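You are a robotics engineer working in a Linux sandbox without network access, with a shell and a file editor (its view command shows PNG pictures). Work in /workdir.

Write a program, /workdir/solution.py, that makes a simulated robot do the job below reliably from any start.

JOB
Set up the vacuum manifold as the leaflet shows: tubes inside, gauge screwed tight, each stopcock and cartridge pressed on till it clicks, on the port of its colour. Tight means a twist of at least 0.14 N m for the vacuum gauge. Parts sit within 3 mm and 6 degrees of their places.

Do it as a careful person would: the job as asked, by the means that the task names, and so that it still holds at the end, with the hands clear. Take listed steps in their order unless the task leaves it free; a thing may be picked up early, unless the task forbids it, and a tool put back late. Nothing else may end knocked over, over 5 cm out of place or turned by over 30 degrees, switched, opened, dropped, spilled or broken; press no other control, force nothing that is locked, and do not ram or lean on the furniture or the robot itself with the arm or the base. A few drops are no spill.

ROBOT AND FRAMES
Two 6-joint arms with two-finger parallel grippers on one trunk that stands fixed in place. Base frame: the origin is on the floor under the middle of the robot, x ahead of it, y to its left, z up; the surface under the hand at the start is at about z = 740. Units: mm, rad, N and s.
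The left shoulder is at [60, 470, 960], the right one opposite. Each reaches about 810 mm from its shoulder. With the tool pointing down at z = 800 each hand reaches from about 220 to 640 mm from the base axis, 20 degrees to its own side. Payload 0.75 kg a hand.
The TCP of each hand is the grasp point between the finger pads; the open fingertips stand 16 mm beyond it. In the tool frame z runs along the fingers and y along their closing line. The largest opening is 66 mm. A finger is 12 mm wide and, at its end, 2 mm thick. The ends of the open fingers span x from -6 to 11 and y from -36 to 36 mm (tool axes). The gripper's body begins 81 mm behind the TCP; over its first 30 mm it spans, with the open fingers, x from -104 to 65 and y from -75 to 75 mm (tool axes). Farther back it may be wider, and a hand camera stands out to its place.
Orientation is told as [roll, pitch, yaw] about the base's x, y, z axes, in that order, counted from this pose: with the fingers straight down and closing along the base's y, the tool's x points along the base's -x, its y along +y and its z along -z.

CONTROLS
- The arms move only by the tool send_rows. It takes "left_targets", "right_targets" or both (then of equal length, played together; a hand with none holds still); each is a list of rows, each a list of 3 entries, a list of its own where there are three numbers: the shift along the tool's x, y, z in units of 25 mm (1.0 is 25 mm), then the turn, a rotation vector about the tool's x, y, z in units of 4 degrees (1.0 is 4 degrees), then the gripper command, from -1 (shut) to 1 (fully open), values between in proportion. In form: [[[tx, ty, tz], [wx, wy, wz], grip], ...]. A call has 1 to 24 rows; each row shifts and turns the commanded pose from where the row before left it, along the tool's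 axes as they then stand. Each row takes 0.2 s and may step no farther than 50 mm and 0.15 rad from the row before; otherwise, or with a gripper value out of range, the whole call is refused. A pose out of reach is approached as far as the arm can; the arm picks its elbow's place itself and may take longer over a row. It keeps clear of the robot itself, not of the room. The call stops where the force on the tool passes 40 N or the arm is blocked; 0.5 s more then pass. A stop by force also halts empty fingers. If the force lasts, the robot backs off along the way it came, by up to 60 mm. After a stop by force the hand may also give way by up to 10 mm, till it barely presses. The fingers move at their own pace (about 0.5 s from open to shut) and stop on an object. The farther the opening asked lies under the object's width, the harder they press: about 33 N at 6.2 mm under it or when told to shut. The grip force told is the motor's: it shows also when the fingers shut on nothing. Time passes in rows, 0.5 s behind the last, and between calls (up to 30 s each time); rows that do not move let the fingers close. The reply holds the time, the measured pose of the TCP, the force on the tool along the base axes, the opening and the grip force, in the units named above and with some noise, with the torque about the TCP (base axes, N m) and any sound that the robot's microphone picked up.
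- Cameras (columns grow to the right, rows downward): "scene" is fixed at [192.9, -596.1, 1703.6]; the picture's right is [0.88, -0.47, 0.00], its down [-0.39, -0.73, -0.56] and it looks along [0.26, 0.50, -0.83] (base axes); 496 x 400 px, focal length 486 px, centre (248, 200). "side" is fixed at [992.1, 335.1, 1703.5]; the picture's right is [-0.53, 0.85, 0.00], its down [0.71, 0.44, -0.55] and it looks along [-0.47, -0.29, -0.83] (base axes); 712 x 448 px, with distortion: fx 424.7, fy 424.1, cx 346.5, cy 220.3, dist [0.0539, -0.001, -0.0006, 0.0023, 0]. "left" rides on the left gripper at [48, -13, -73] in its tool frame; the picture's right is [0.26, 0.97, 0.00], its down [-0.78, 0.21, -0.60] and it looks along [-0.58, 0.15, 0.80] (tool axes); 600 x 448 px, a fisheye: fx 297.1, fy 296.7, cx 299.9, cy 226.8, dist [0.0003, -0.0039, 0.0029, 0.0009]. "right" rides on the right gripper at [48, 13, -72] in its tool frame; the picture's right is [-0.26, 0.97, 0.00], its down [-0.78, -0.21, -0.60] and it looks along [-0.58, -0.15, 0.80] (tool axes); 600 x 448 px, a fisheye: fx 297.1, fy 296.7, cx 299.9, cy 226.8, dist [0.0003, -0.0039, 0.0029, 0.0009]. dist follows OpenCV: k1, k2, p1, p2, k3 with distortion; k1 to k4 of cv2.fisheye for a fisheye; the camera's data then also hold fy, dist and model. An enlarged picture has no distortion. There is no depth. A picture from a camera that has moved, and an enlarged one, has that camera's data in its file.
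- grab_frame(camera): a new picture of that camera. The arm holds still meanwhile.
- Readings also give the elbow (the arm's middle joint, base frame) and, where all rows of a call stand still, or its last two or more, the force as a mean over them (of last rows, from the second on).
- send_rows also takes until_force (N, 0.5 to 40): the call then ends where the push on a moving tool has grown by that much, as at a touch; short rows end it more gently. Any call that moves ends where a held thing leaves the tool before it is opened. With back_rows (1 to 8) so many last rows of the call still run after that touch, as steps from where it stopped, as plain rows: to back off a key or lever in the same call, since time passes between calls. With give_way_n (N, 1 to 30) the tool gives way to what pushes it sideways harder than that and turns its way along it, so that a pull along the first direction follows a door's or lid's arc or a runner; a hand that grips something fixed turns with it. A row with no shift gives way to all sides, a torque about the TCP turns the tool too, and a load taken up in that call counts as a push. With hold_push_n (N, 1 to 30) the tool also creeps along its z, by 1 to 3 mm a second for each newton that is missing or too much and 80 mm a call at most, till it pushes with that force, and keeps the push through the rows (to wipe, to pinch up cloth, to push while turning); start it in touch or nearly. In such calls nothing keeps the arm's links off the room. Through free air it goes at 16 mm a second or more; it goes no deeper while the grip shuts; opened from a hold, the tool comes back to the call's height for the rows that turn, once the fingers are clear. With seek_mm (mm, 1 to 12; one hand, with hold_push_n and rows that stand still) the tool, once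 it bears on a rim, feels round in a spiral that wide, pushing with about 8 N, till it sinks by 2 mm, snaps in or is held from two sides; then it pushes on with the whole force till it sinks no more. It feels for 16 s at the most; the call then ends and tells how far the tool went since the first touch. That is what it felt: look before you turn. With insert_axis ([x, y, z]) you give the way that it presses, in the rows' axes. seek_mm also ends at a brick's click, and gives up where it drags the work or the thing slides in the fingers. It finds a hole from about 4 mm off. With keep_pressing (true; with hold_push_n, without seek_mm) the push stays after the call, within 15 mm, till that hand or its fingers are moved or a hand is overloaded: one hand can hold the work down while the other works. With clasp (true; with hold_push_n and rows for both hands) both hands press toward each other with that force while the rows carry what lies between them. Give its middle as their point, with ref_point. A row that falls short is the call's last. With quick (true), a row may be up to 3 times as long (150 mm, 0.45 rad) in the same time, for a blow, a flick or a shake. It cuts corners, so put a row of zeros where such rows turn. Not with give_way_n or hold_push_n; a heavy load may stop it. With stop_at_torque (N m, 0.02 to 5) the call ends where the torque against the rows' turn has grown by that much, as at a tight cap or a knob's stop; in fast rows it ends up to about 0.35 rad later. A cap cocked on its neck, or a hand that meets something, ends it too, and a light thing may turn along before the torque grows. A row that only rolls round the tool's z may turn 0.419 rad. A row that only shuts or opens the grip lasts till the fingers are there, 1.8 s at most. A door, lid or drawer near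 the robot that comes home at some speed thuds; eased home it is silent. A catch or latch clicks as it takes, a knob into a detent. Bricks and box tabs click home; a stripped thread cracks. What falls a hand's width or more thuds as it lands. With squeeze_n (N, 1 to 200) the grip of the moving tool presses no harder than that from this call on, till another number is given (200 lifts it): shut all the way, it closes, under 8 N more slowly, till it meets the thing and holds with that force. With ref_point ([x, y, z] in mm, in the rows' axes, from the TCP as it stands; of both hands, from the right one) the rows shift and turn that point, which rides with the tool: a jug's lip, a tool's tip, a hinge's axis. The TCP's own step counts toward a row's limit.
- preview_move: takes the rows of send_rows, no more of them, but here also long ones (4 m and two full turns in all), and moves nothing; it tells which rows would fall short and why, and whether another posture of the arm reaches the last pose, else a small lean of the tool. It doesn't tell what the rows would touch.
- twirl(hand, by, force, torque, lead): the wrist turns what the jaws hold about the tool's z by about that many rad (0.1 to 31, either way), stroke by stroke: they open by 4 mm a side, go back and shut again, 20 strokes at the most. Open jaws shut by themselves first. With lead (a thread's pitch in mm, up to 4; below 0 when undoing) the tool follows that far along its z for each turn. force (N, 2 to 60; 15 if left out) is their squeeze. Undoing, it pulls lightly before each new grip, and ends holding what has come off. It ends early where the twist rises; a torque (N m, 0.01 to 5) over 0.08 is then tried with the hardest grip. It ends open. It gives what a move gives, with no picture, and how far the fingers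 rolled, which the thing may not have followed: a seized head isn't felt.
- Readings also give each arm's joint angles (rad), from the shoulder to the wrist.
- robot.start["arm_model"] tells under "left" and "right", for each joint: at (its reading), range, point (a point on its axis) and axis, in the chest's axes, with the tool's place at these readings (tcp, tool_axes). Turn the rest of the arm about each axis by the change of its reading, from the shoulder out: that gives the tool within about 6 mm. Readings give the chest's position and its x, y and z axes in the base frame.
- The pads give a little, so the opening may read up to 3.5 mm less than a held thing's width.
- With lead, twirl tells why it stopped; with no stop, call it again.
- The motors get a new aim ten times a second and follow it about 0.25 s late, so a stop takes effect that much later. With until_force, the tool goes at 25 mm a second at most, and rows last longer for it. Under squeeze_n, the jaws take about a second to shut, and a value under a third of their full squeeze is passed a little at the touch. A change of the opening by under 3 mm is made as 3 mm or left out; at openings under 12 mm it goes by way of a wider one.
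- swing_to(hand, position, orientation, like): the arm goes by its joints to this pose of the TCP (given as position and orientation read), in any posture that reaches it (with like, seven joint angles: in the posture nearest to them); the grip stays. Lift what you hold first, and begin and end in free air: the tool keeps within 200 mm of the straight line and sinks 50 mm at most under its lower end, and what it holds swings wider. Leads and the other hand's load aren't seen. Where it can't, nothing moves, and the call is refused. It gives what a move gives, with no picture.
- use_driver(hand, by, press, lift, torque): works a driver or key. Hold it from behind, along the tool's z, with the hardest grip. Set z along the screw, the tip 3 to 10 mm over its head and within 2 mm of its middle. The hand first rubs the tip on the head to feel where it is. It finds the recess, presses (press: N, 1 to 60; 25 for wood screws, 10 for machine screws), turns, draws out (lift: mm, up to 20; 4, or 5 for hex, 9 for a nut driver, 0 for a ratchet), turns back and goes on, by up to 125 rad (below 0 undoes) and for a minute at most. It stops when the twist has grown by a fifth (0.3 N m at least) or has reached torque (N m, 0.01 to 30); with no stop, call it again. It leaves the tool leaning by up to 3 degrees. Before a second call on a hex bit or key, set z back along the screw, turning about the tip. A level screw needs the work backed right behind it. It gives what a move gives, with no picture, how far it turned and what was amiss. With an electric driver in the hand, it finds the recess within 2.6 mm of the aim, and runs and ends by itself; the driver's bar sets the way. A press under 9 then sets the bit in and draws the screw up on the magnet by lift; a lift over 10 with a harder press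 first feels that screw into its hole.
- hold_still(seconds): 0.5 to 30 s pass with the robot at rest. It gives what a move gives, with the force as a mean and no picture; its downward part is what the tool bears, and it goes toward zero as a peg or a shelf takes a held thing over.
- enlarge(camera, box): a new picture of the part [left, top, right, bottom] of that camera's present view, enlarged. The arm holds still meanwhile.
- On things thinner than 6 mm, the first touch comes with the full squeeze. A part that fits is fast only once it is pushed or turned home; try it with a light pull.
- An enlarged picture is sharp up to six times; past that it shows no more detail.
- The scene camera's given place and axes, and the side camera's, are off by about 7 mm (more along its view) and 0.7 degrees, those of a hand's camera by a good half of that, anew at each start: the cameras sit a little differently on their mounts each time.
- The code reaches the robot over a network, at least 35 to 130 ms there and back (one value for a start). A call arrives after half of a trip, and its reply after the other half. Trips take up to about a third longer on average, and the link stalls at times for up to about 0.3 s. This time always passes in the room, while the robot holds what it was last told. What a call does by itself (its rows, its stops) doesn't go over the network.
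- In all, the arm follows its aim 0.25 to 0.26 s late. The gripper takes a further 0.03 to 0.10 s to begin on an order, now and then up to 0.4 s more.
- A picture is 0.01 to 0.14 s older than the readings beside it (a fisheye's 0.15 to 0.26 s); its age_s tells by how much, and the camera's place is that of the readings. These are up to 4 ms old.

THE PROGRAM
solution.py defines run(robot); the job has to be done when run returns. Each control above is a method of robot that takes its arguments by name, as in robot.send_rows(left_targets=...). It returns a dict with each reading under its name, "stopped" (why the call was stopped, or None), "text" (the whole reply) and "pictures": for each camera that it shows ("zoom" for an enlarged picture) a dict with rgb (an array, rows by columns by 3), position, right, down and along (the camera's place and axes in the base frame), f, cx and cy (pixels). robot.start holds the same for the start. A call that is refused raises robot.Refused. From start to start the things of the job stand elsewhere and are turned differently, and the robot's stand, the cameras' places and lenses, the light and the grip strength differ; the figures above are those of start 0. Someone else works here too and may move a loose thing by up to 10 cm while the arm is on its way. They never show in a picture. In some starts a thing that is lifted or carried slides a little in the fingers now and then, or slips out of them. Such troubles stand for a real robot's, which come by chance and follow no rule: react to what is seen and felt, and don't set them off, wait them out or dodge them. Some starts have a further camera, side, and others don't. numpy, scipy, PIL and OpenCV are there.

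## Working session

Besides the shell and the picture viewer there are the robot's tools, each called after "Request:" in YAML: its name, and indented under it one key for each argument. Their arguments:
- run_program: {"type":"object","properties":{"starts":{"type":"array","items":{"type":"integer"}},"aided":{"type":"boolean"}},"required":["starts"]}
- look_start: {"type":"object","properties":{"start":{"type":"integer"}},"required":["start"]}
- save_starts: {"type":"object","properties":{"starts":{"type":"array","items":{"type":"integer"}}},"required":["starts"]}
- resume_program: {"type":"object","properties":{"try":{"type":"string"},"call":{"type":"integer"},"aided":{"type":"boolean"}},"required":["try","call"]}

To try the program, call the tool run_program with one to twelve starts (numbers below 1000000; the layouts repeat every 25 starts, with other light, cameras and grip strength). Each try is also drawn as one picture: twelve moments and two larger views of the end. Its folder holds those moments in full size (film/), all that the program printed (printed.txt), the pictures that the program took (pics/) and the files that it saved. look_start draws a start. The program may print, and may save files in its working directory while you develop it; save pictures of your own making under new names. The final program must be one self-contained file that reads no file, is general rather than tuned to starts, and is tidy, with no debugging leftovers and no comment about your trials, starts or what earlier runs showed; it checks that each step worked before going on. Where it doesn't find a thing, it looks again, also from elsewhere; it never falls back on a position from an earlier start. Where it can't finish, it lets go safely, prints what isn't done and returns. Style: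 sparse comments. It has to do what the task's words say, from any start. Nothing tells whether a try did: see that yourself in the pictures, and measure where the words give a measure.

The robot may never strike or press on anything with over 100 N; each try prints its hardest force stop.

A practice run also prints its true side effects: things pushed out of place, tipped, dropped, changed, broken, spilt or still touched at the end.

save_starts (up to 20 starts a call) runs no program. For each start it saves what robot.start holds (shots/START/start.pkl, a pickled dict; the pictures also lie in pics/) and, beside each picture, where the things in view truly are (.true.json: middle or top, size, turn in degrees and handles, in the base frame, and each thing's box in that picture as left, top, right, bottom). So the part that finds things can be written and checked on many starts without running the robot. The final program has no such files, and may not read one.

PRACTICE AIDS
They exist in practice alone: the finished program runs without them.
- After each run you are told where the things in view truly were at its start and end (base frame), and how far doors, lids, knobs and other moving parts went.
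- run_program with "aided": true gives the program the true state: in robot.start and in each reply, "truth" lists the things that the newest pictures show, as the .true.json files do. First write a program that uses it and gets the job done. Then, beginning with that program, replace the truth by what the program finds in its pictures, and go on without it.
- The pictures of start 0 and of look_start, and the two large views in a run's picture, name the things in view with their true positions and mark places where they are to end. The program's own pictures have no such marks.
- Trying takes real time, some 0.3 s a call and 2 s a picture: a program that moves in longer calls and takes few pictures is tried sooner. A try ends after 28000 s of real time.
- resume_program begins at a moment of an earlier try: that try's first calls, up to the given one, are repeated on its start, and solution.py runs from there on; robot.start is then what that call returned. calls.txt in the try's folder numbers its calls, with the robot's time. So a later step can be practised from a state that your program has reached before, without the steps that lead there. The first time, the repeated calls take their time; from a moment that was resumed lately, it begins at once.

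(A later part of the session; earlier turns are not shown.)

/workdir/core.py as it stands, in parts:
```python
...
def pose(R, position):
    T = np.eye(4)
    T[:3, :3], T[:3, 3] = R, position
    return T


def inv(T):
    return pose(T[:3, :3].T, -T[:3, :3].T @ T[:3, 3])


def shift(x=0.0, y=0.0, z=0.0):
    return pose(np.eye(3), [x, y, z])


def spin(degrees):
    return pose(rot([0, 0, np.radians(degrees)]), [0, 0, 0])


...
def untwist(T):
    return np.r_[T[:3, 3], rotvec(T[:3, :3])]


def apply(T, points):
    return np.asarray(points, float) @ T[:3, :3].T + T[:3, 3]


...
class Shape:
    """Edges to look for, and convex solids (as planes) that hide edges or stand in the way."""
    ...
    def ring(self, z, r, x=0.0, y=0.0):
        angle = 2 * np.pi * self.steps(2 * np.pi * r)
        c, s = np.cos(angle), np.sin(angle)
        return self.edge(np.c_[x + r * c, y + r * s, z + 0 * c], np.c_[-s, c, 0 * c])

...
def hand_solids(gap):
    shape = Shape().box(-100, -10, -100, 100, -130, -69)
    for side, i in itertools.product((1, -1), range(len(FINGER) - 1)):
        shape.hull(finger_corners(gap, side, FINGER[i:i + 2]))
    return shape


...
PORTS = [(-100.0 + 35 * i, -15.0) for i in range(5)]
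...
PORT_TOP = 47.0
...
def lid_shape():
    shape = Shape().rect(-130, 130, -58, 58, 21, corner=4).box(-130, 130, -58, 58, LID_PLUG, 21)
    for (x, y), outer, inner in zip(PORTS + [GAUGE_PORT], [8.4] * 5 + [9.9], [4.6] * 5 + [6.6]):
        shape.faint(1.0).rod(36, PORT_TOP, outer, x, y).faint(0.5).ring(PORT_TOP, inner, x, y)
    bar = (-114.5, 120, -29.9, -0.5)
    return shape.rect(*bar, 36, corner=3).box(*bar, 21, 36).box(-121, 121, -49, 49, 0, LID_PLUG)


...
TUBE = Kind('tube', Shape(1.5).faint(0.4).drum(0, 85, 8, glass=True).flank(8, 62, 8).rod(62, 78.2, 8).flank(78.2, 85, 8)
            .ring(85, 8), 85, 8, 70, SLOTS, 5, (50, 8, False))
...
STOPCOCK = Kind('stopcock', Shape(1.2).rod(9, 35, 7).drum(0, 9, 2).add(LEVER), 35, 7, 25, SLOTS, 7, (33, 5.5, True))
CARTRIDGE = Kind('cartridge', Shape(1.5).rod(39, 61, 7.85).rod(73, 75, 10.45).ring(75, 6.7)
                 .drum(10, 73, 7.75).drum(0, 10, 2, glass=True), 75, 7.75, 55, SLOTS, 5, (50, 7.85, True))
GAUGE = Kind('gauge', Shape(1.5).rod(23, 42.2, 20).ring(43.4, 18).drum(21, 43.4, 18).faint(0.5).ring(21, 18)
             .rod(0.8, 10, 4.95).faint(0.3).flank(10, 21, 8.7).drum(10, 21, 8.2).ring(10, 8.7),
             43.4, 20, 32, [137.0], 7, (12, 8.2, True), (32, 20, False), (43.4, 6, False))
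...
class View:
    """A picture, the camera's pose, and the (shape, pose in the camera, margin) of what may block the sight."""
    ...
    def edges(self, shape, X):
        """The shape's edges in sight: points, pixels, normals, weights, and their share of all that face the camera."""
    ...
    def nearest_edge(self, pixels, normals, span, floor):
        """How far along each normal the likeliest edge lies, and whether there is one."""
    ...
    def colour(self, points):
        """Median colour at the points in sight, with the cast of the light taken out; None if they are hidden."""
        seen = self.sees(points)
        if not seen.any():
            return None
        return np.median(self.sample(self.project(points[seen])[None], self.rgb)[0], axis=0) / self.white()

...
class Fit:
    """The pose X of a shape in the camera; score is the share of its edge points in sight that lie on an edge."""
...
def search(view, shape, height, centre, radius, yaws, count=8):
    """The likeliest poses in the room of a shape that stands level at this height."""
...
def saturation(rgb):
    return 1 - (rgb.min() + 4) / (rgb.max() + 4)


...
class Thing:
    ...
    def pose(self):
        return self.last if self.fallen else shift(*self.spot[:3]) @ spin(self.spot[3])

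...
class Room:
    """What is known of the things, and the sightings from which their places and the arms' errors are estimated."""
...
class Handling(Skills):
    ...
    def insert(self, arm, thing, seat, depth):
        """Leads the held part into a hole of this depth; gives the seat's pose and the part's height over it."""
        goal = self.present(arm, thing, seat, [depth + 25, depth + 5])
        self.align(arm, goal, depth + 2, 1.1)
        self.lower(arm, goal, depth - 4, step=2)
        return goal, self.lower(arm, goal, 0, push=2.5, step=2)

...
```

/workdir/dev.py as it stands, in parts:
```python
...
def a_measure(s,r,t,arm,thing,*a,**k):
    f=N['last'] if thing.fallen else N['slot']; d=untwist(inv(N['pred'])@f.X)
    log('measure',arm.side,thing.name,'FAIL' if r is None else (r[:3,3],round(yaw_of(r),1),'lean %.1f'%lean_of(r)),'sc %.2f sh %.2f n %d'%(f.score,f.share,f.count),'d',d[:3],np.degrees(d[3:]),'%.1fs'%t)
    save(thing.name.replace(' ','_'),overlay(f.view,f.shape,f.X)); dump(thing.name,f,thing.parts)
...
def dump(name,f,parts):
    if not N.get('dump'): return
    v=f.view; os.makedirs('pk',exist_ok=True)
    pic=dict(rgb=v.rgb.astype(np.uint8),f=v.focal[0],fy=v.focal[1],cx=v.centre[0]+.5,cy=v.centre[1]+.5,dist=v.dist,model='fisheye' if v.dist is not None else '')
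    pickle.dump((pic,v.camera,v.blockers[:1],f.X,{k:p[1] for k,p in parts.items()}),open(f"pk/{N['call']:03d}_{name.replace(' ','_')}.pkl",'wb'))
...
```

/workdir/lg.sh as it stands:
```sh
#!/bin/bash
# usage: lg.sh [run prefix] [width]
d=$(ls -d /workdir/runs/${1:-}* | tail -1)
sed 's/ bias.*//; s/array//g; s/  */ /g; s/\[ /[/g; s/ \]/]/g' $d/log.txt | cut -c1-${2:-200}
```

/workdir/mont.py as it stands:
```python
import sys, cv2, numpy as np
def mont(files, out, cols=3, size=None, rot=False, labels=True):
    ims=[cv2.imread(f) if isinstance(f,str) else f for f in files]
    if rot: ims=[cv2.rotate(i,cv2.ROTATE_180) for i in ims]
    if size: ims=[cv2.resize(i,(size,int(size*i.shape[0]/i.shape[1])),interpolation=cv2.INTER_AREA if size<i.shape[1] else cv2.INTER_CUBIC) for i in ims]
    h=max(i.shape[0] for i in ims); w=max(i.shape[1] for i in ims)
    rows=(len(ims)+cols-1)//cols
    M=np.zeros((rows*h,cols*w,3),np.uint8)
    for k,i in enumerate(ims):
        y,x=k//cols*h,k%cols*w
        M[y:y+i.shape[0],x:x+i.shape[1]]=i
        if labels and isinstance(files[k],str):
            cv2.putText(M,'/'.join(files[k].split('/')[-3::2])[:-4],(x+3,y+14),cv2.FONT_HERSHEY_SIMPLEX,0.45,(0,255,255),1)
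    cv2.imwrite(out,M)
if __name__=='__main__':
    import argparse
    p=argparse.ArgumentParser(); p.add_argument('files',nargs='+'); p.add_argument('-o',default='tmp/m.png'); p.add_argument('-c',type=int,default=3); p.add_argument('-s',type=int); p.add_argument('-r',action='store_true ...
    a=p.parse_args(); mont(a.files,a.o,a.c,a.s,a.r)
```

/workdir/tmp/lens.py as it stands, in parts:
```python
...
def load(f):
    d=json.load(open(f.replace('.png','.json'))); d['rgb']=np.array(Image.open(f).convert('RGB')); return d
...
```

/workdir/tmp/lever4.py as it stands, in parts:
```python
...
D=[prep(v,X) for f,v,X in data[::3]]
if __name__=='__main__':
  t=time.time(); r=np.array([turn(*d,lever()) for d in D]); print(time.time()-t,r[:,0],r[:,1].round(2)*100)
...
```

```bash
cd /workdir; ./lg.sh 063_start158 175 | sed -n '/===== put_lid/,$p' | head -60; ./lg.sh 063_start158 175 | sed -n '/===== draw_tank/,/===== put_carrier/p' | grep -E "tank|jaws"; ls runs/063_start158/ov | tail -12
```

```text
[222] ===== put_lid
[224] travel left [616. 360.4 820.6] miss [-0.8 1.3 -1.2] 0.1 deg gap 66.0 str 568 q5 1.33
[225] measure left lid (([631.2, 358.5, 739.1]), -92.0, 'lean 0.1') sc 0.86 sh 0.71 n 426 d [-1.9 0.3 -0.5] [-0.1 -0. -0.1] 0.7s
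[226] slide left [616.2 362. 816.1] miss [-0.2 1.8 -0.6] 0.3 deg gap 46.1 str 568 q5 1.32
[227] slide left [616.2 362. 780.1] miss [-0. 0.3 -0.8] 0.2 deg gap 46.1 str 565 q5 1.25
[228] measure left lid (([631.1, 358.5, 739.3]), -92.0, 'lean 0.1') sc 0.85 sh 0.67 n 374 d [-1. 0.1 -0.1] [-0.1 -0. -0.] 0.7s
[229] jaws [('left', 0.0, 29.8, 26.2, ([615.7, 362.3, 778.9]))]
[230] slide left [615.7 362.3 818.9] miss [0.3 0.2 1.5] 0.2 deg gap 29.8 str 568 q5 1.34
[231] inspect lid True sc 0.82 sh 0.64 n 352 pinch [0.2 0.1 10.5] tip d [-0.2 0.1 0.] rot [0. -0.1 -0.] lean 0.2 gap 29.8 0.4s
[232] travel right [192.2 -111.3 1038.3] miss [-0.6 -1.2 -0.4] 0.4 deg gap 66.0 str 371 q5 0.84
[234] travel left [304.4 30.1 902.8] miss [1.1 -0.4 6.2] 0.8 deg gap 29.8 str 522 q5 1.34
[235] inspect lid True sc 0.87 sh 0.65 n 393 pinch [0.2 0.1 13.] tip d [-0.1 0.1 2.5] rot [-0.1 -0.3 0.] lean 0.5 gap 29.8 0.5s
[236] measure right tank (([319.3, 29.8, 737.8]), -84.8, 'lean 0.4') sc 0.88 sh 0.44 n 235 d [-1.2 -0.4 -2.9] [-0.4 -0.1 0.3] 0.7s
[236] watch held sc 0.80 n 309 (([0.9, 4.3, 127. , 0.2, -0.5, -0.]), 'vs tank', ([0.2, -3.1, 0. , 0. , 0. , -0.1]))
[236] raw [3.1 1.9 129.4]
[237] slide left [301.4 30.2 899.1] miss [1. -1.3 5.4] 0.5 deg gap 29.8 str 519 q5 1.32
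[238] slide left [301.4 30.2 899.1] miss [1.2 -0.8 2.] 0.6 deg gap 29.8 str 519 q5 1.31
[239] slide left [301.4 30.2 899.1] miss [0.2 -0.2 1.7] 0.3 deg gap 29.8 str 519 q5 1.31
[240] measure right tank (([318.4, 30.4, 736.3]), -84.6, 'lean 1.3') sc 0.87 sh 0.42 n 214 d [-1.7 -1.3 -4.] [-1.3 0.2 0.4] 0.7s
[240] watch held sc 0.81 n 319 (([0.7, 2.3, 119.7, 0. , -0.3, -0.5]), 'vs tank', ([0.7, -5.2, 0. , 0. , 0. , 0.1]))
[240] raw [3.6 -1.3 123.4]
[241] slide left [299.3 31.4 896.2] miss [0.8 0.5 1.9] 0.3 deg gap 29.8 str 524 q5 1.36
[243] inspect lid True sc 0.90 sh 0.64 n 402 pinch [0.3 0.2 13.] tip d [1. 0.3 0.] rot [-0.5 1.8 0.3] lean 2.9 gap 29.8 0.5s
[243] dip_in False [4.6 4.4 -3.4 0.5 -2.9 -0.4]
[244] lower to 33.0 push 0 got [0.2 -0.1 32.3] [-0.2 0. 0.1] F [0.3 0.8 -5.8] gap 29.8
[245] travel right [192.5 -110.1 1037.2] miss [0.7 -0.4 0.8] 0.4 deg gap 66.0 str 371 q5 0.83
[246] travel left [304.4 31.1 904.1] miss [0.6 -0.5 1.3] 0.2 deg gap 29.8 str 526 q5 1.37
[247] inspect lid True sc 0.88 sh 0.65 n 388 pinch [0.3 0.2 13.] tip d [-0. 0. -0.1] rot [-0. -0.1 0.] lean 0.1 gap 29.8 0.5s
[248] measure right tank (([319.4, 30.1, 737.8]), -84.7, 'lean 0.4') sc 0.85 sh 0.45 n 230 d [-0.5 -0.4 -1.4] [-0.4 0. 0.1] 0.7s
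[248] watch held sc 0.82 n 318 (([1. , 3. , 124.8, 0.1, -0.1, 0.1]), 'vs tank', ([-0.1, -2.5, 0. , 0. , 0. , -0.1]))
[248] raw [2.3 1.4 126.4]
[249] slide left [302.1 31.2 897.7] miss [2. -1.9 3.2] 0.4 deg gap 29.8 str 523 q5 1.36
[250] slide left [302.1 31.2 897.7] miss [0.6 -0.7 0.3] 0.1 deg gap 29.8 str 523 q5 1.35
[251] measure right tank (([316.8, 31.7, 734.7]), -84.4, 'lean 2.3') sc 0.86 sh 0.43 n 215 d [-1.9 -2.9 -4.3] [-2.2 0.4 0.4] 0.7s
[251] watch held sc 0.80 n 305 (([-0.3, 5.8, 117.3, -0.1, -0.1, -0.3]), 'vs tank', ([1.5, -8.1, 0. , 0. , 0. , 0.2]))
[251] raw [3.7 1. 122.2]
[252] slide left [296.8 30.7 895.9] miss [-1.2 0.4 1.1] 0.3 deg gap 29.8 str 528 q5 1.40
[253] slide left [296.8 30.7 895.9] miss [0.2 -0.2 0.3] 0.2 deg gap 29.8 str 528 q5 1.40
[255] inspect lid True sc 0.88 sh 0.65 n 392 pinch [0.2 0.2 12.9] tip d [-0.9 0.4 0.2] rot [-0.7 -1.3 -0.3] lean 0.3 gap 29.8 0.5s
[255] dip_in False [3.8 1.3 1.9 -0.2 -0.2 -0.]
[256] lower to 33.0 push 0 got [-0.3 -1.1 29.5] [-0.4 0.3 0.1] F [-0.4 0.3 -6.1] gap 29.8
[257] travel right [192.9 -109.2 1036.9] miss [-0.4 -1.7 -0.5] 0.4 deg gap 66.0 str 371 q5 0.84
[258] travel left [304.7 32.1 903.7] miss [0.5 -0.9 1.8] 0.4 deg gap 29.8 str 520 q5 1.33
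[259] inspect lid True sc 0.88 sh 0.64 n 399 pinch [0.2 0.2 12.9] tip d [0. -0. 0.] rot [0. 0. 0.] lean 0.4 gap 29.8 0.5s
[260] measure right tank (([321.2, 29.2, 739.8]), -85.0, 'lean 0.8') sc 0.88 sh 0.44 n 237 d [1.4 1. 1.] [0.8 -0.3 -0.2] 0.7s
[260] watch held sc 0.80 n 307 (([1.2, -0.5, 124.8, -0.1, -0.4, 0.1]), 'vs tank', ([-0.3, 0.6, 0. , 0. , 0. , -0.3]))
[260] raw [1.1 -0.3 124.6]
[261] slide left [305.5 32.2 897.8] miss [0.1 -0.3 0.2] 0.3 deg gap 29.8 str 519 q5 1.31
[262] measure right tank (([319.8, 30.7, 737.6]), -84.7, 'lean 0.5') sc 0.85 sh 0.43 n 217 d [-0.6 -0.6 -1.3] [-0.5 0.1 0.1] 0.7s
[262] watch held sc 0.79 n 299 (([-0.2, 4.5, 117.4, 0.1, -0.3, -0.1]), 'vs tank', ([0.5, -3.8, 0. , 0. , 0. , -0.1]))
[262] raw [2.6 1.1 121.]
[263] slide left [302.1 32.4 895.7] miss [-1.4 1.3 0.3] 0.4 deg gap 29.8 str 524 q5 1.36
[264] slide left [302.1 32.4 895.7] miss [-0.9 0. 0.7] 0.4 deg gap 29.8 str 524 q5 1.37
[265] slide left [302.1 32.4 895.7] miss [-0.2 -1.2 0.7] 0.3 deg gap 29.8 str 524 q5 1.36
[266] slide left [302.1 32.4 895.7] miss [-0.5 -0.1 -0.2] 0.2 deg gap 29.8 str 524 q5 1.36
[268] inspect lid True sc 0.90 sh 0.65 n 406 pinch [0.1 0.2 12.9] tip d [0. -0.1 -0.] rot [0.1 0. 0.1] lean 0.5 gap 29.8 0.5s
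[268] dip_in True [0.3 1.6 -11.1 0.4 -0.3 -0.1]
[269] lower to -3 push 1.5 got [0.4 2.5 1.5] [0.3 -0.4 -0.1] F [2. -2.7 3.1] gap 29.8
[270] jaws [('left', 0.0, 29.8, 26.2, ([303.7, 31.4, 874.]))]
[271] jaws [('left', 44, 43.7, 0.1, ([303.3, 31.9, 873.7]))]
[36] ===== draw_tank
[36] tank_place [320. 30. 740.] -85.0 1.0s
[38] measure left tank (([512.1, 66.1, 736.7]), -61.5, 'lean 1.1') sc 0.86 sh 0.50 n 229 d [-0.8 2.3 -3.2] [0.9 -0.9 -0.2] 0.5s
[41] measure left tank (([510.5, 65.3, 739.2]), -61.4, 'lean 0.3') sc 0.95 sh 0.40 n 216 d [-0.1 0.1 -0.2] [0. -0.4 -0.1] 0.1s
[44] measure right tank (([510.9, 65. , 740.1]), -61.5, 'lean 0.2') sc 0.96 sh 0.42 n 224 d [0.5 4.6 1.9] [0.5 0.2 -0.7] 0.3s
[47] measure right tank (([510.1, 63.8, 740.5]), -61.3, 'lean 0.4') sc 0.72 sh 0.37 n 138 d [0.6 -0.5 1.2] [0.5 -0.1 0.1] 0.5s
[49] jaws [('left', 0.0, 7.9, 26.2, ([447.1, 173.6, 838.3])), ('right', 0.0, 7.9, 26.2, ([562.8, -50.3, 839.9]))]
[53] jaws [('left', 34, 33.8, 0.0, ([305.9, 156. , 838.7])), ('right', 34, 33.8, 0.1, ([321.2, -94.8, 838.5]))]
[59] measure left tank (([319.9, 30.8, 741.]), -85.1, 'lean 0.2') sc 1.00 sh 0.72 n 425 d [0.1 -0.2 1.3] [-0.2 -0.1 -0.] 0.1s
[59] tank_place [310. 20. 740.] -85.0 0.8s
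[59] checkpoint draw_tank
248_tank.jpg
248_watch.jpg
251_tank.jpg
251_watch.jpg
255_held_lid.jpg
259_held_lid.jpg
260_tank.jpg
260_watch.jpg
262_tank.jpg
262_watch.jpg
268_held_lid.jpg
274_lid.jpg
```

```bash
cd /workdir; P=runs/062_start158/pics; O=runs/063_start158/ov; python3 mont.py $O/240_watch.jpg $O/251_watch.jpg $O/251_tank.jpg $P/323_zoom.png $P/339_zoom.png $P/350_zoom.png -o tmp/a.png -c 3 -s 520; sed -n '/def watch/,/^[a-zA-Z]/p' dev.py | head -30; grep -n "watch" dev.py | head
```

```text
126:def a_watch(s,r,t):
128:    log('watch held sc %.2f n %d'%(f.score,f.count),'FAIL' if r is None else (untwist(inv(r)@arm.place()@arm.held.pose)*[1,1,1,57,57,57],'vs tank',untwist(inv(s.room.tank.pose)@r)*[1,1,1,57,57,57]))
130:    im=overlay(f.view,s.room.tank.shape(),N['last'].X); f.view.blockers=f.view.blockers[:1]; save('watch',overlay(f.view,f.shape,f.X,im))
131:wrapm(Job,'watch',a_watch)
```

View /workdir/tmp/a.png

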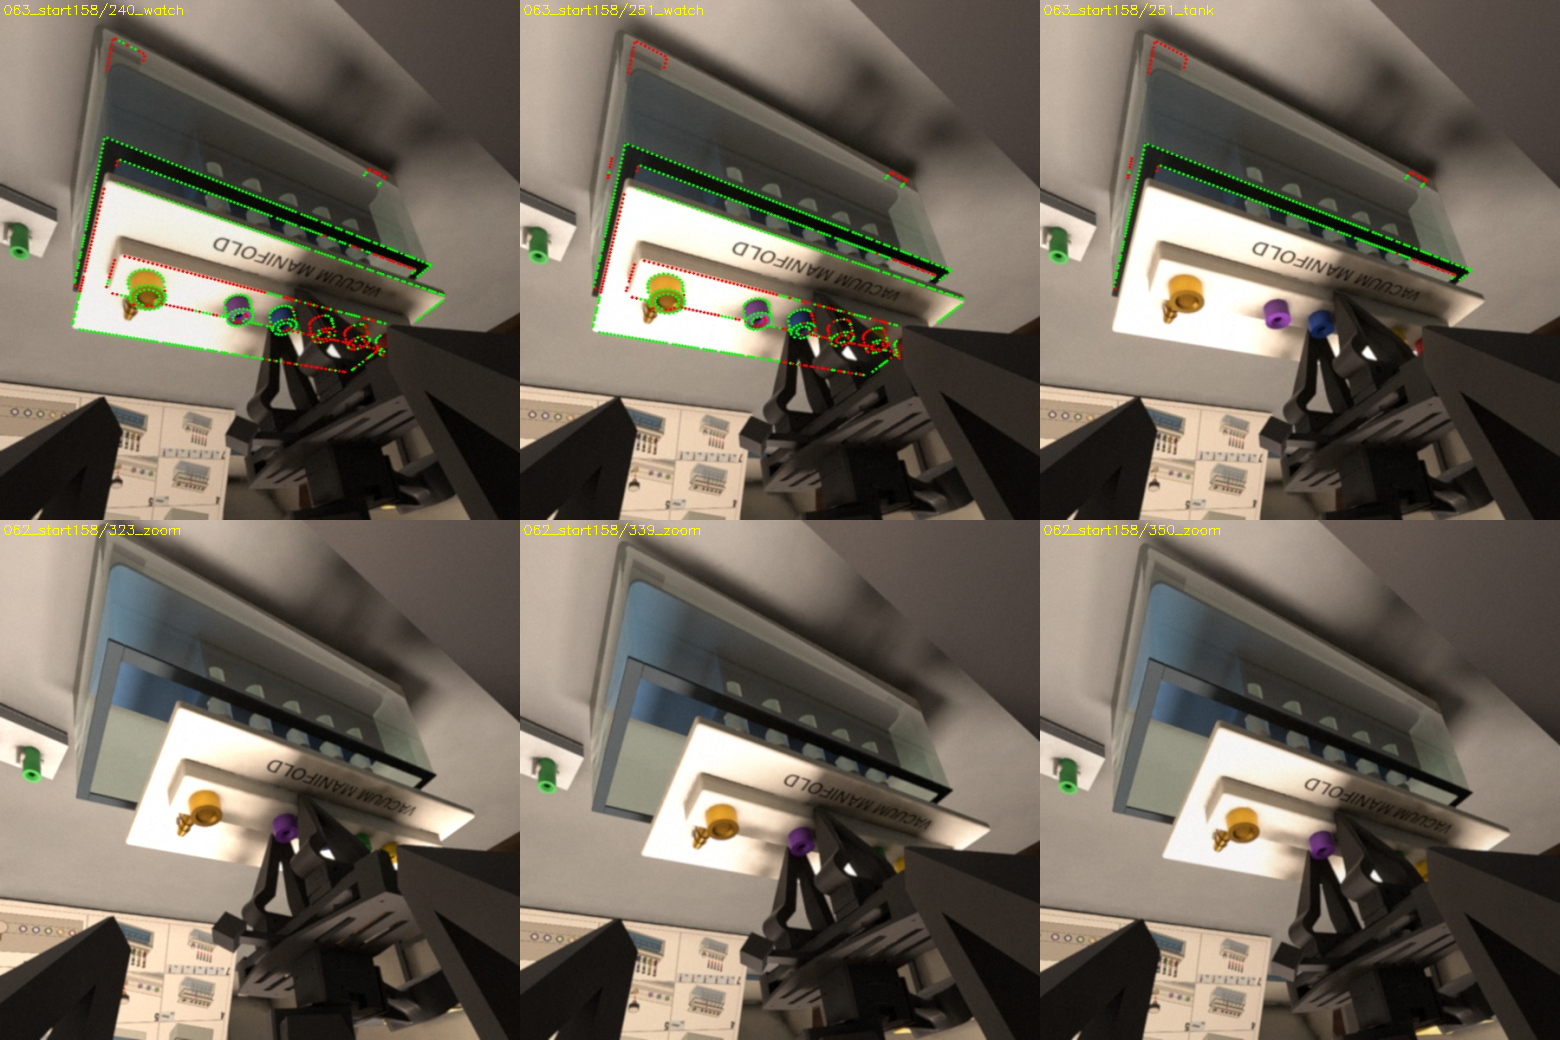

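```bash
cd /workdir; cat runs/062_start158/pics/302_zoom.json | cut -c1-600; sed -n '/^class View/,/^def best_guesses/p' src/c_vision.py; sed -n '/^def overlay/,/^def /p' dev.py | head -24; sed -n '/^def lid_shape/,/^def /p' src/b_shapes.py
```

```text
{"position": [547.2, 331.2, 1005.8], "right": [-0.2346, 0.9719, 0.0212], "down": [0.7838, 0.1762, 0.5954], "along": [0.5749, 0.1563, -0.8031], "f": 385.8, "cx": 295.9, "cy": 444.9, "age_s": 0.186}
class View:
    """A picture, the camera's pose, and the (shape, pose in the camera, margin) of what may block the sight."""

    def __init__(self, picture, camera=np.eye(4)):
        self.camera, self.blockers = camera, []
        self.rgb = picture['rgb'].astype(np.float32)
        self.image = cv2.GaussianBlur(np.sqrt(self.rgb * 255), (0, 0), 0.7)
        self.size = np.array(self.rgb.shape[1::-1])
        self.focal = np.array([picture['f'], picture.get('fy', picture['f'])])
        self.centre = np.array([picture['cx'], picture['cy']]) - 0.5
        self.dist = picture['dist'] if picture.get('model') == 'fisheye' else None

    def project(self, points):
        if self.dist is None:
            return points[..., :2] / np.maximum(points[..., 2:], 1e-3) * self.focal + self.centre
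        r = np.hypot(points[..., 0], points[..., 1]) + 1e-9
        angle = np.arctan2(r, points[..., 2])
        bent = angle * np.polyval([*self.dist[::-1], 1], np.minimum(angle, 1.3) ** 2)
        return points[..., :2] * (bent / r)[..., None] * self.focal + self.centre

    def sample(self, pixels, image=None):
        pixels = pixels.astype(np.float32)
        return cv2.remap(self.image if image is None else image, pixels[..., 0], pixels[..., 1],
                         cv2.INTER_LINEAR, borderMode=cv2.BORDER_REPLICATE)

    def sees(self, points):
        pixels = self.project(points)
        seen = (points[:, 2] > 5) & (pixels > 4).all(1) & (pixels < self.size - 5).all(1)
        for shape, X, margin in self.blockers:
            seen[seen] = ~shape.hides(apply(inv(X), points[seen]), inv(X)[:3, 3], margin)
        return seen

    def edges(self, shape, X):
        """The shape's edges in sight: points, pixels, normals, weights, and their share of all that face the camera."""
        eye = inv(X)[:3, 3]
        points, dirs, weights = shape.outline(eye)
        facing = ~shape.hides(points, eye, -0.3)
        seen = facing & self.sees(apply(X, points))
        points, dirs, weights = points[seen], dirs[seen], weights[seen]
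        pixels = self.project(apply(X, points))
        normals = unit(self.project(apply(X, points + 0.05 * dirs)) - pixels)[:, ::-1] * [1, -1]
        keep = np.unique((pixels // 4) @ [1, 1000] * 4 + direction_bins(normals) // 2, return_index=True)[1]
        return points[keep], pixels[keep], normals[keep], weights[keep], seen.sum() / max(facing.sum(), 1)

    def nearest_edge(self, pixels, normals, span, floor):
        """How far along each normal the likeliest edge lies, and whether there is one."""
        steps = np.arange(-span - 2, span + 3.0)
        across = pixels[:, None] + steps[None, :, None] * normals[:, None]
        along = (normals[:, ::-1] * [1, -1])[:, None]
        profile = sum(self.sample(across + k * along) for k in (-1.5, 0, 1.5)) / 3
        slope = np.linalg.norm(profile[:, 2:] - profile[:, :-2], axis=-1) / 2
        before, here, after = slope[:, :-2], slope[:, 1:-1], slope[:, 2:]
        peaks = (here >= before) & (here > after) & (here > floor)
        merit = peaks * np.sqrt(here) * np.exp(-(steps[2:-2] / span) ** 2)
        best = np.arange(len(pixels)), merit.argmax(1)
        bend = np.minimum(before[best] - 2 * here[best] + after[best], -1e-6)
        found = peaks[best]
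        return found * (steps[2:-2][best[1]] + (before[best] - after[best]) / (2 * bend)), found

    def colour(self, points):
        """Median colour at the points in sight, with the cast of the light taken out; None if they are hidden."""
        seen = self.sees(points)
        if not seen.any():
            return None
        return np.median(self.sample(self.project(points[seen])[None], self.rgb)[0], axis=0) / self.white()

    def white(self):
        pixels = self.rgb[::6, ::6].reshape(-1, 3) + 1
        grey = pixels[(pixels.min(1) > 0.6 * pixels.max(1)) & (pixels.max(1) > 50) & (pixels.max(1) < 245)]
        return np.median(grey / grey.mean(1, keepdims=True), axis=0) if len(grey) > 50 else np.ones(3)


class Fit:
    """The pose X of a shape in the camera; score is the share of its edge points in sight that lie on an edge."""

    def __init__(self, view, shape, X, sigma, spans=(14, 10, 7, 5, 4, 3, 3), frame=np.eye(4), floor=2.0):
        self.X, self.score, self.share, self.count, self.total, self.info = X, 0.0, 0.0, 0, 1.0, np.zeros((6, 6))
        prior, back = inv(X @ frame), inv(frame)
        stiffness = np.diag(1 / np.square(sigma if len(sigma) == 6 else np.repeat(sigma, 3)))
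        for span in spans:
            points, pixels, normals, weights, self.share = view.edges(shape, self.X)
            if len(points) < 8:
                self.score = 0.0
                return
            offset, found = view.nearest_edge(pixels, normals, span, floor)
            goal, scale = pixels + offset[:, None] * normals, max(span / 4, 0.7)
            nudged = [view.project(apply(self.X @ frame @ twist(step) @ back, points)) for step in 1e-4 * np.eye(6)]
            slopes = ((np.array(nudged) - pixels) * normals).sum(2).T / 1e-4
            for _ in range(3):
                error = ((goal - view.project(apply(self.X, points))) * normals).sum(1)
                weight = found * weights / (1 + (error / scale) ** 2) ** 2 / (2 * scale) ** 2
                self.info = slopes.T @ (weight[:, None] * slopes)
                pull = slopes.T @ (weight * error) - stiffness @ untwist(prior @ self.X @ frame)
                self.X = self.X @ frame @ twist(np.linalg.solve(self.info + stiffness, pull)) @ back
            hits = found & (np.abs(error) < 1.1)
            self.score, self.count, self.total = hits @ weights / weights.sum(), hits.sum(), weights.sum()


def edge_maps(image, full=6.0):
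    """Eight blurred maps of how clear an edge is, one for each direction of its normal."""
    gx, gy = cv2.Sobel(image, -1, 1, 0) / 8, cv2.Sobel(image, -1, 0, 1) / 8
    slopes = [np.linalg.norm(gx * np.cos(a) + gy * np.sin(a), axis=-1) for a in np.arange(8) * np.pi / 8]
    maps = []
    for k in range(8):
        clear = cv2.dilate(np.clip((slopes[k] - slopes[(k + 4) % 8]) / full, 0, 1), np.ones((3, 3)))
        clear = cv2.GaussianBlur(clear, (0, 0), 1.5)
        maps.append(clear - cv2.blur(clear, (25, 25)))
    return np.array(maps)


def direction_bins(normals):
    return np.round(np.arctan2(normals[:, 1], normals[:, 0]) * 8 / np.pi).astype(int) % 8


def search(view, shape, height, centre, radius, yaws, count=8):
    """The likeliest poses in the room of a shape that stands level at this height."""
    cell, pad = 2.0, 90
    half = int(radius / cell) + pad
    grid = np.stack(np.meshgrid(*[np.arange(-half, half + 1) * cell + c for c in centre[:2]]), -1)
    keep = (shape.dirs[:, 2] == 0) & (shape.points[:, 2] > 1) & ~shape.hides(shape.points, np.array([0, 0, 1e4]), -0.3)
    keep = np.flatnonzero(keep)[::max(1, keep.sum() // 130)]
    points, dirs, weights = shape.points[keep], shape.dirs[keep], shape.weights[keep].tolist()
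    maps = {}
    for z in np.unique(points[:, 2]):
        plane = apply(inv(view.camera), np.dstack([grid, np.full(grid.shape[:2], height + z)]))
        seen = view.sees(plane[::4, ::4].reshape(-1, 3)).reshape(plane[::4, ::4].shape[:2]).astype(np.float32)
        seen = cv2.erode(cv2.resize(seen, grid.shape[1::-1]), np.ones((5, 5)))
        maps[z] = edge_maps(view.sample(view.project(plane))) * seen
    width = 2 * (half - pad) + 1
    found = []
    for yaw in yaws:
        cells = np.round(apply(spin(yaw), points)[:, :2] / cell).astype(int) + pad
        bins = direction_bins(apply(spin(yaw + 90), dirs))
        total = sum(weight * maps[z][k, j:j + width:2, i:i + width:2]
                    for z, k, (i, j), weight in zip(points[:, 2], bins, cells, weights))
        for _ in range(3):
            j, i = np.unravel_index(total.argmax(), total.shape)
            found.append((total[j, i], *grid[2 * j + pad, 2 * i + pad], yaw))
            total[max(j - 4, 0):j + 5, max(i - 4, 0):i + 5] = -np.inf
    best = []
    for _, x, y, yaw in sorted(found, reverse=True):
        if len(best) < count and all(np.hypot(x - a, y - b) > 15 or abs(wrap(yaw - c)) > 8 for a, b, c in best):
            best.append((x, y, yaw))
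    return [shift(x, y, height) @ spin(yaw) for x, y, yaw in best]


def scan(view, shape, poses, plane, count=3, reach=28):
    """Slides each of many poses in the room along a frame's x and y; gives those whose edges then fit best."""
    back, axes, found = inv(view.camera), plane[:3, :2].T, []
    size = np.ptp(shape.points, axis=0).max() * view.focal[0] / np.linalg.norm((back @ poses[len(poses) // 2])[:3, 3])
    scale = min(90 / size, 1)
    maps = edge_maps(cv2.resize(view.image, None, fx=scale, fy=scale, interpolation=cv2.INTER_AREA), 10.0)
    maps = np.pad(maps, ((0, 0), (reach, reach), (reach, reach)))
    for T in poses:
        _, pixels, normals, weights, share = view.edges(shape, back @ T)
        if share > 0.25 and len(pixels) > 10:
            marks = list(zip(weights, direction_bins(normals), (pixels * scale).astype(int)))[::len(pixels) // 80 + 1]
            total = sum(weight * maps[k, j:j + 2 * reach + 1:2, i:i + 2 * reach + 1:2] for weight, k, (i, j) in marks)
            here, *beside = scale * view.project(apply(back, T[:3, 3] + np.vstack([[0, 0, 0], axes])))
            step = 2 * np.array(np.unravel_index(total.argmax(), total.shape))[::-1] - reach
            found.append((total.max() / len(marks) ** 0.8, shift(*np.linalg.solve((beside - here).T, step) @ axes) @ T))
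    return [T for _, T in sorted(found, key=lambda option: -option[0])[:count]]


def best_guesses(view, shape, X, guesses, count):
def overlay(view,shape,X,im=None,k=1):
    if im is None: im=cv2.resize(view.rgb[...,::-1].astype(np.uint8),None,fx=k,fy=k,interpolation=cv2.INTER_CUBIC)
    P,uv,n,w,sh=view.edges(shape,X)
    if len(P):
        off,f=view.nearest_edge(uv,n,3,2.0)
        for p,o,g in zip(uv,off,f): cv2.circle(im,tuple((((p+.5)*k-.5)*16).astype(int)),18,(0,255,0) if g and abs(o)<1.1 else (0,0,255),-1,cv2.LINE_AA,4)
    return im
def save(name,im):
def lid_shape():
    shape = Shape().rect(-130, 130, -58, 58, 21, corner=4).box(-130, 130, -58, 58, LID_PLUG, 21)
    for (x, y), outer, inner in zip(PORTS + [GAUGE_PORT], [8.4] * 5 + [9.9], [4.6] * 5 + [6.6]):
        shape.faint(1.0).rod(36, PORT_TOP, outer, x, y).faint(0.5).ring(PORT_TOP, inner, x, y)
    bar = (-114.5, 120, -29.9, -0.5)
    return shape.rect(*bar, 36, corner=3).box(*bar, 21, 36).box(-121, 121, -49, 49, 0, LID_PLUG)


def rack_shape(x0, x1, height):
```

```bash
cd /workdir; cat > tmp/slot.py <<'E'
import sys,json,pickle; sys.path.insert(0,'/workdir')
import numpy as np, cv2
from core import *
from PIL import Image
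def ov(view,shape,X):
    im=view.rgb[...,::-1].astype(np.uint8).copy()
    P,uv,n,w,sh=view.edges(shape,X); off,f=view.nearest_edge(uv,n,3,2.0)
    for p,o,g in zip(uv,off,f): cv2.circle(im,tuple((p*16).astype(int)),22,(0,255,0) if g and abs(o)<1.1 else (0,0,255),-1,cv2.LINE_AA,4)
    return im
shape=lid_shape(); ims=[]
lens=np.eye(4)
for n,gap in((299,66),(302,66),(304,66),(307,46)):
    f='runs/062_start158/pics/%03d_zoom'%n
    d=json.load(open(f+'.json')); d['rgb']=np.array(Image.open(f+'.png').convert('RGB'))
    cam=pose(np.array([d['right'],d['down'],d['along']]).T,d['position'])
    v=View(d,cam)
    L=pose(np.array([[0.26,0.97,0],[-0.78,0.21,-0.6],[-0.58,0.15,0.8]]).T,[48,-13,-73]); u,_,vt=np.linalg.svd(L[:3,:3]); L[:3,:3]=u@vt
    v.blockers=[(hand_solids(gap),inv(L),2.5)]
    fits=[Fit(v,shape,inv(cam)@T,(15,0.06)) for T in search(v,shape,740,[640,410],120,np.arange(-110,-70,3.))]
    best=max(fits,key=lambda f:f.score*f.share**.5)
    print(n,v.size,(cam@best.X)[:3,3].round())
    for x in(-35,0,35,70):
        g=Fit(v,shape,best.X@shift(x=x),(5,0.025))
        cols=[v.colour(apply(g.X,Shape().ring(PORT_TOP,6.5,*p).points)) for p in PORTS]
        print('  ',x,'sc %.2f sh %.2f n %d'%(g.score,g.share,g.count),untwist(inv(best.X)@g.X)[:3].round(1),[None if c is None else round(saturation(c),2) for c in cols])
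        if x in(0,35): ims.append(cv2.resize(ov(v,shape,g.X),(400,400)))
cv2.imwrite('tmp/a.png',np.vstack([np.hstack(ims[0::2]),np.hstack(ims[1::2])]))
E
python3 tmp/slot.py
```

```text
299 [600 600] [633. 387. 732.]
   -35 sc 0.90 sh 0.89 n 563 [-35.7  -0.5  -0.9] [np.float32(0.85), np.float32(0.95), np.float32(0.67), np.float32(0.77), np.float32(0.63)]
   0 sc 0.72 sh 0.78 n 402 [-1.  -0.5 -1.3] [np.float32(0.95), np.float32(0.67), np.float32(0.77), np.float32(0.63), np.float32(0.09)]
   35 sc 0.68 sh 0.70 n 339 [34.1 -0.6 -1.5] [np.float32(0.67), np.float32(0.77), np.float32(0.63), np.float32(0.09), np.float32(0.12)]
   70 sc 0.64 sh 0.58 n 271 [69.2 -0.6 -1.7] [np.float32(0.77), np.float32(0.63), np.float32(0.09), np.float32(0.12), None]
302 [600 600] [637. 427. 733.]
   -35 sc 0.73 sh 0.87 n 442 [-35.   -0.1  -0. ] [np.float32(0.36), np.float32(0.82), np.float32(0.95), np.float32(0.63), np.float32(0.68)]
   0 sc 0.95 sh 0.94 n 618 [-0. -0. -0.] [np.float32(0.82), np.float32(0.95), np.float32(0.62), np.float32(0.68), np.float32(0.55)]
   35 sc 0.67 sh 0.94 n 446 [34.9  0.  -0.1] [np.float32(0.95), np.float32(0.62), np.float32(0.68), np.float32(0.55), np.float32(0.07)]
   70 sc 0.57 sh 0.94 n 394 [69.9  0.1 -0.1] [np.float32(0.62), np.float32(0.68), np.float32(0.55), np.float32(0.07), np.float32(0.11)]
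304 [600 600] [636. 417. 737.]
   -35 sc 0.50 sh 0.93 n 328 [-34.4   0.2   0.5] [np.float32(0.45), np.float32(0.86), np.float32(0.96), np.float32(0.68), np.float32(0.76)]
   0 sc 0.64 sh 0.82 n 383 [-1.4 -0.5 -1.1] [np.float32(0.86), np.float32(0.96), np.float32(0.67), np.float32(0.77), np.float32(0.58)]
   35 sc 0.57 sh 0.71 n 305 [33.1 -0.8 -1.8] [np.float32(0.97), np.float32(0.68), np.float32(0.77), np.float32(0.59), np.float32(0.09)]
   70 sc 0.49 sh 0.61 n 230 [69.7  0.1  0.3] [np.float32(0.68), np.float32(0.77), np.float32(0.58), np.float32(0.09), None]
307 [600 600] [643. 497. 738.]
   -35 sc 0.48 sh 0.81 n 197 [-33.3  -0.7  -1.8] [np.float32(0.11), np.float32(0.1), np.float32(0.1), np.float32(0.39), np.float32(0.76)]
   0 sc 0.42 sh 0.84 n 202 [-0.1 -0.3 -0.4] [np.float32(0.1), np.float32(0.15), np.float32(0.38), np.float32(0.77), np.float32(0.75)]
   35 sc 0.37 sh 0.86 n 207 [33.9 -1.2 -2. ] [np.float32(0.17), np.float32(0.42), np.float32(0.78), np.float32(0.69), np.float32(0.49)]
   70 sc 0.39 sh 0.77 n 192 [69.7 -0.6 -0.9] [np.float32(0.37), np.float32(0.76), np.float32(0.76), np.float32(0.23), np.float32(0.25)]
```

View /workdir/tmp/a.png

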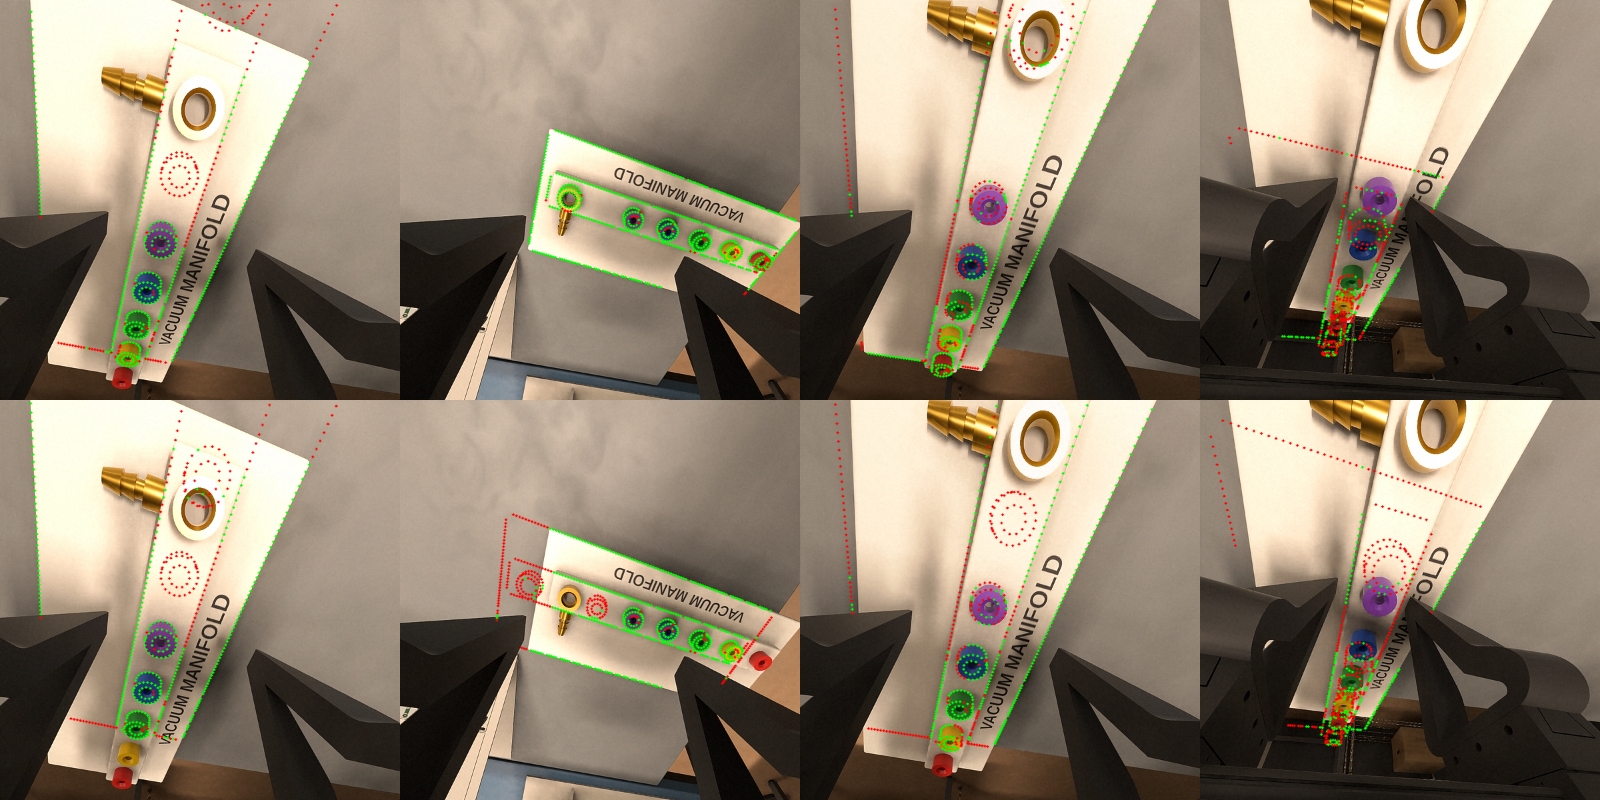

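```bash
cd /workdir; grep -n "pk" dev.py | head; ls runs/060_start140/pk | wc -l; ls runs/060_start140/pk | head -5; du -sh runs/060_start140/pk; sed -n '/^def a_measure/,/^wrapm/p' dev.py
```

```text
79:    pickle.dump((N['call'],job),open(f'ck_{name}.pkl','wb'))
148:    v=f.view; os.makedirs('pk',exist_ok=True)
150:    pickle.dump((pic,v.camera,v.blockers[:1],f.X,{k:p[1] for k,p in parts.items()}),open(f"pk/{N['call']:03d}_{name.replace(' ','_')}.pkl",'wb'))
206:    os.makedirs('pk',exist_ok=True); pickle.dump((view,thing,[np.array(p,np.float32) for p in groups]),open(f"pk/{N['call']:03d}_fallen.pkl",'wb'))
170
009_tube_carrier.pkl
013_lid.pkl
017_tank.pkl
019_tank.pkl
026_stopcock_rack.pkl
176M	runs/060_start140/pk
def a_measure(s,r,t,arm,thing,*a,**k):
    f=N['last'] if thing.fallen else N['slot']; d=untwist(inv(N['pred'])@f.X)
    log('measure',arm.side,thing.name,'FAIL' if r is None else (r[:3,3],round(yaw_of(r),1),'lean %.1f'%lean_of(r)),'sc %.2f sh %.2f n %d'%(f.score,f.share,f.count),'d',d[:3],np.degrees(d[3:]),'%.1fs'%t)
    save(thing.name.replace(' ','_'),overlay(f.view,f.shape,f.X)); dump(thing.name,f,thing.parts)
_m=Skills.measure
def m2(s,arm,thing,*a,**k):
    N['pred']=inv(arm.place()@arm.lens)@thing.pose; return _m(s,arm,thing,*a,**k)
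Skills.measure=m2
wrapm(Skills,'calibrate_lens',a_lens); wrapm(Skills,'hunt',a_hunt); wrapm(Skills,'measure',a_measure)
```

```bash
cd /workdir; sed -n 146,151p dev.py; cat > tmp/slots.py <<'E'
import sys,pickle,glob,re; sys.path.insert(0,'/workdir')
import numpy as np, cv2
from core import *
from multiprocessing import Pool
cv2.setNumThreads(1)
room=Room([]); T={t.name.replace(' ','_'):t for t in room.things}
KIND={k.name:k for k in (TUBE,STOPCOCK,CARTRIDGE,GAUGE)}
def one(f):
    name=re.sub(r'^\d+_|\.pkl','',f.split('/')[-1])
    if name not in T or name=='tank': return
    t=T[name]; pic,cam,bl,X,parts=pickle.load(open(f,'rb'))
    t.parts={k:(KIND[k[0]],p) for k,p in parts.items()}
    v=View(pic,cam); v.blockers=bl; s=t.shape()
    g=Fit(v,s,X,(5,0.025))
    o={(yaw,i):Fit(v,s,X@spin(yaw)@shift(x=i*t.pitch),(5,0.025)) for yaw in((0,180) if t.turns==360 else (0,)) for i in range(-3,4) if i or yaw}
    return f,name,(g.score,g.share,g.count),{k:(x.score,x.share,x.count) for k,x in o.items()}
if __name__=='__main__':
    fs=sorted(sum((glob.glob('runs/%s/pk/*.pkl'%r) for r in sys.argv[1:]),[]))
    with Pool(2) as p: R=[r for r in p.map(one,fs,8) if r]
    pickle.dump(R,open('tmp/slots.pkl','wb')); print(len(R))
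E
time timeout 560 python3 tmp/slots.py 060_start140 060_start143 060_start146 060_start149 063_start158
```

```text
def dump(name,f,parts):
    if not N.get('dump'): return
    v=f.view; os.makedirs('pk',exist_ok=True)
    pic=dict(rgb=v.rgb.astype(np.uint8),f=v.focal[0],fy=v.focal[1],cx=v.centre[0]+.5,cy=v.centre[1]+.5,dist=v.dist,model='fisheye' if v.dist is not None else '')
    pickle.dump((pic,v.camera,v.blockers[:1],f.X,{k:p[1] for k,p in parts.items()}),open(f"pk/{N['call']:03d}_{name.replace(' ','_')}.pkl",'wb'))
wrapm(Job,'press',lambda s,r,t,goal,*a:log('press',s.right.held.fast,'h %.1f'%s.height_over(s.right,goal),frc(s.right)))
347
real	2m26.351s
user	4m35.996s
sys	0m1.400s
```

```bash
cd /workdir; python3 - <<'E'
import pickle,numpy as np,collections
R=pickle.load(open('tmp/slots.pkl','rb'))
by=collections.defaultdict(list)
for f,name,g,o in R:
    k=max(o,key=lambda k:o[k][0]); k2=max(o,key=lambda k:o[k][2])
    by[name].append((o[k][0]-g[0],o[k2][2]/max(g[2],1)))
    jump=[(k,np.round(x,2)) for k,x in o.items() if x[0]>g[0]+0.05 and x[2]>g[2]]
    near=[(k,np.round(x,2)) for k,x in o.items() if x[0]>g[0]+0.0 and x[2]>0.9*g[2]]
    if jump or near: print(f,np.round(g,2),'JUMP' if jump else 'near',(jump or near)[:2])
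for n,v in by.items():
    v=np.array(v); print(n,len(v),'score margin pct',np.percentile(v[:,0],[5,50,95,100]).round(2),'count ratio',np.percentile(v[:,1],[5,50,95,100]).round(2))
E
```

```text
runs/060_start140/pk/344_stopcock_rack.pkl [  0.82   0.81 228.  ] near [((0, 1), array([  0.83,   0.66, 215.  ])), ((180, -2), array([  0.82,   0.56, 207.  ]))]
runs/060_start143/pk/368_lid.pkl [  0.81   0.45 294.  ] near [((0, -1), array([  0.81,   0.44, 269.  ]))]
runs/060_start146/pk/323_stopcock_rack.pkl [  0.81   0.8  241.  ] near [((180, -1), array([  0.82,   0.72, 226.  ]))]
runs/060_start149/pk/347_stopcock_rack.pkl [  0.9    0.58 264.  ] near [((0, 1), array([  0.9 ,   0.57, 266.  ]))]
runs/060_start149/pk/381_lid.pkl [  0.85   0.52 330.  ] near [((0, -1), array([  0.86,   0.51, 314.  ]))]
runs/060_start149/pk/384_lid.pkl [  0.83   0.43 295.  ] near [((0, -1), array([  0.91,   0.41, 295.  ]))]
tube_carrier 79 score margin pct [-0.28 -0.16 -0.04 -0.01] count ratio [0.66 0.78 1.04 1.28]
lid 120 score margin pct [-0.31 -0.16 -0.04  0.08] count ratio [0.63 0.8  0.98 1.03]
stopcock_rack 56 score margin pct [-0.13 -0.06  0.03  0.06] count ratio [0.71 0.92 1.01 1.02]
cartridge_rack 48 score margin pct [-0.4  -0.16 -0.01 -0.01] count ratio [0.57 0.76 0.89 0.92]
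tube_rack 44 score margin pct [-0.3  -0.16 -0.06 -0.04] count ratio [0.64 0.8  0.96 0.98]
```

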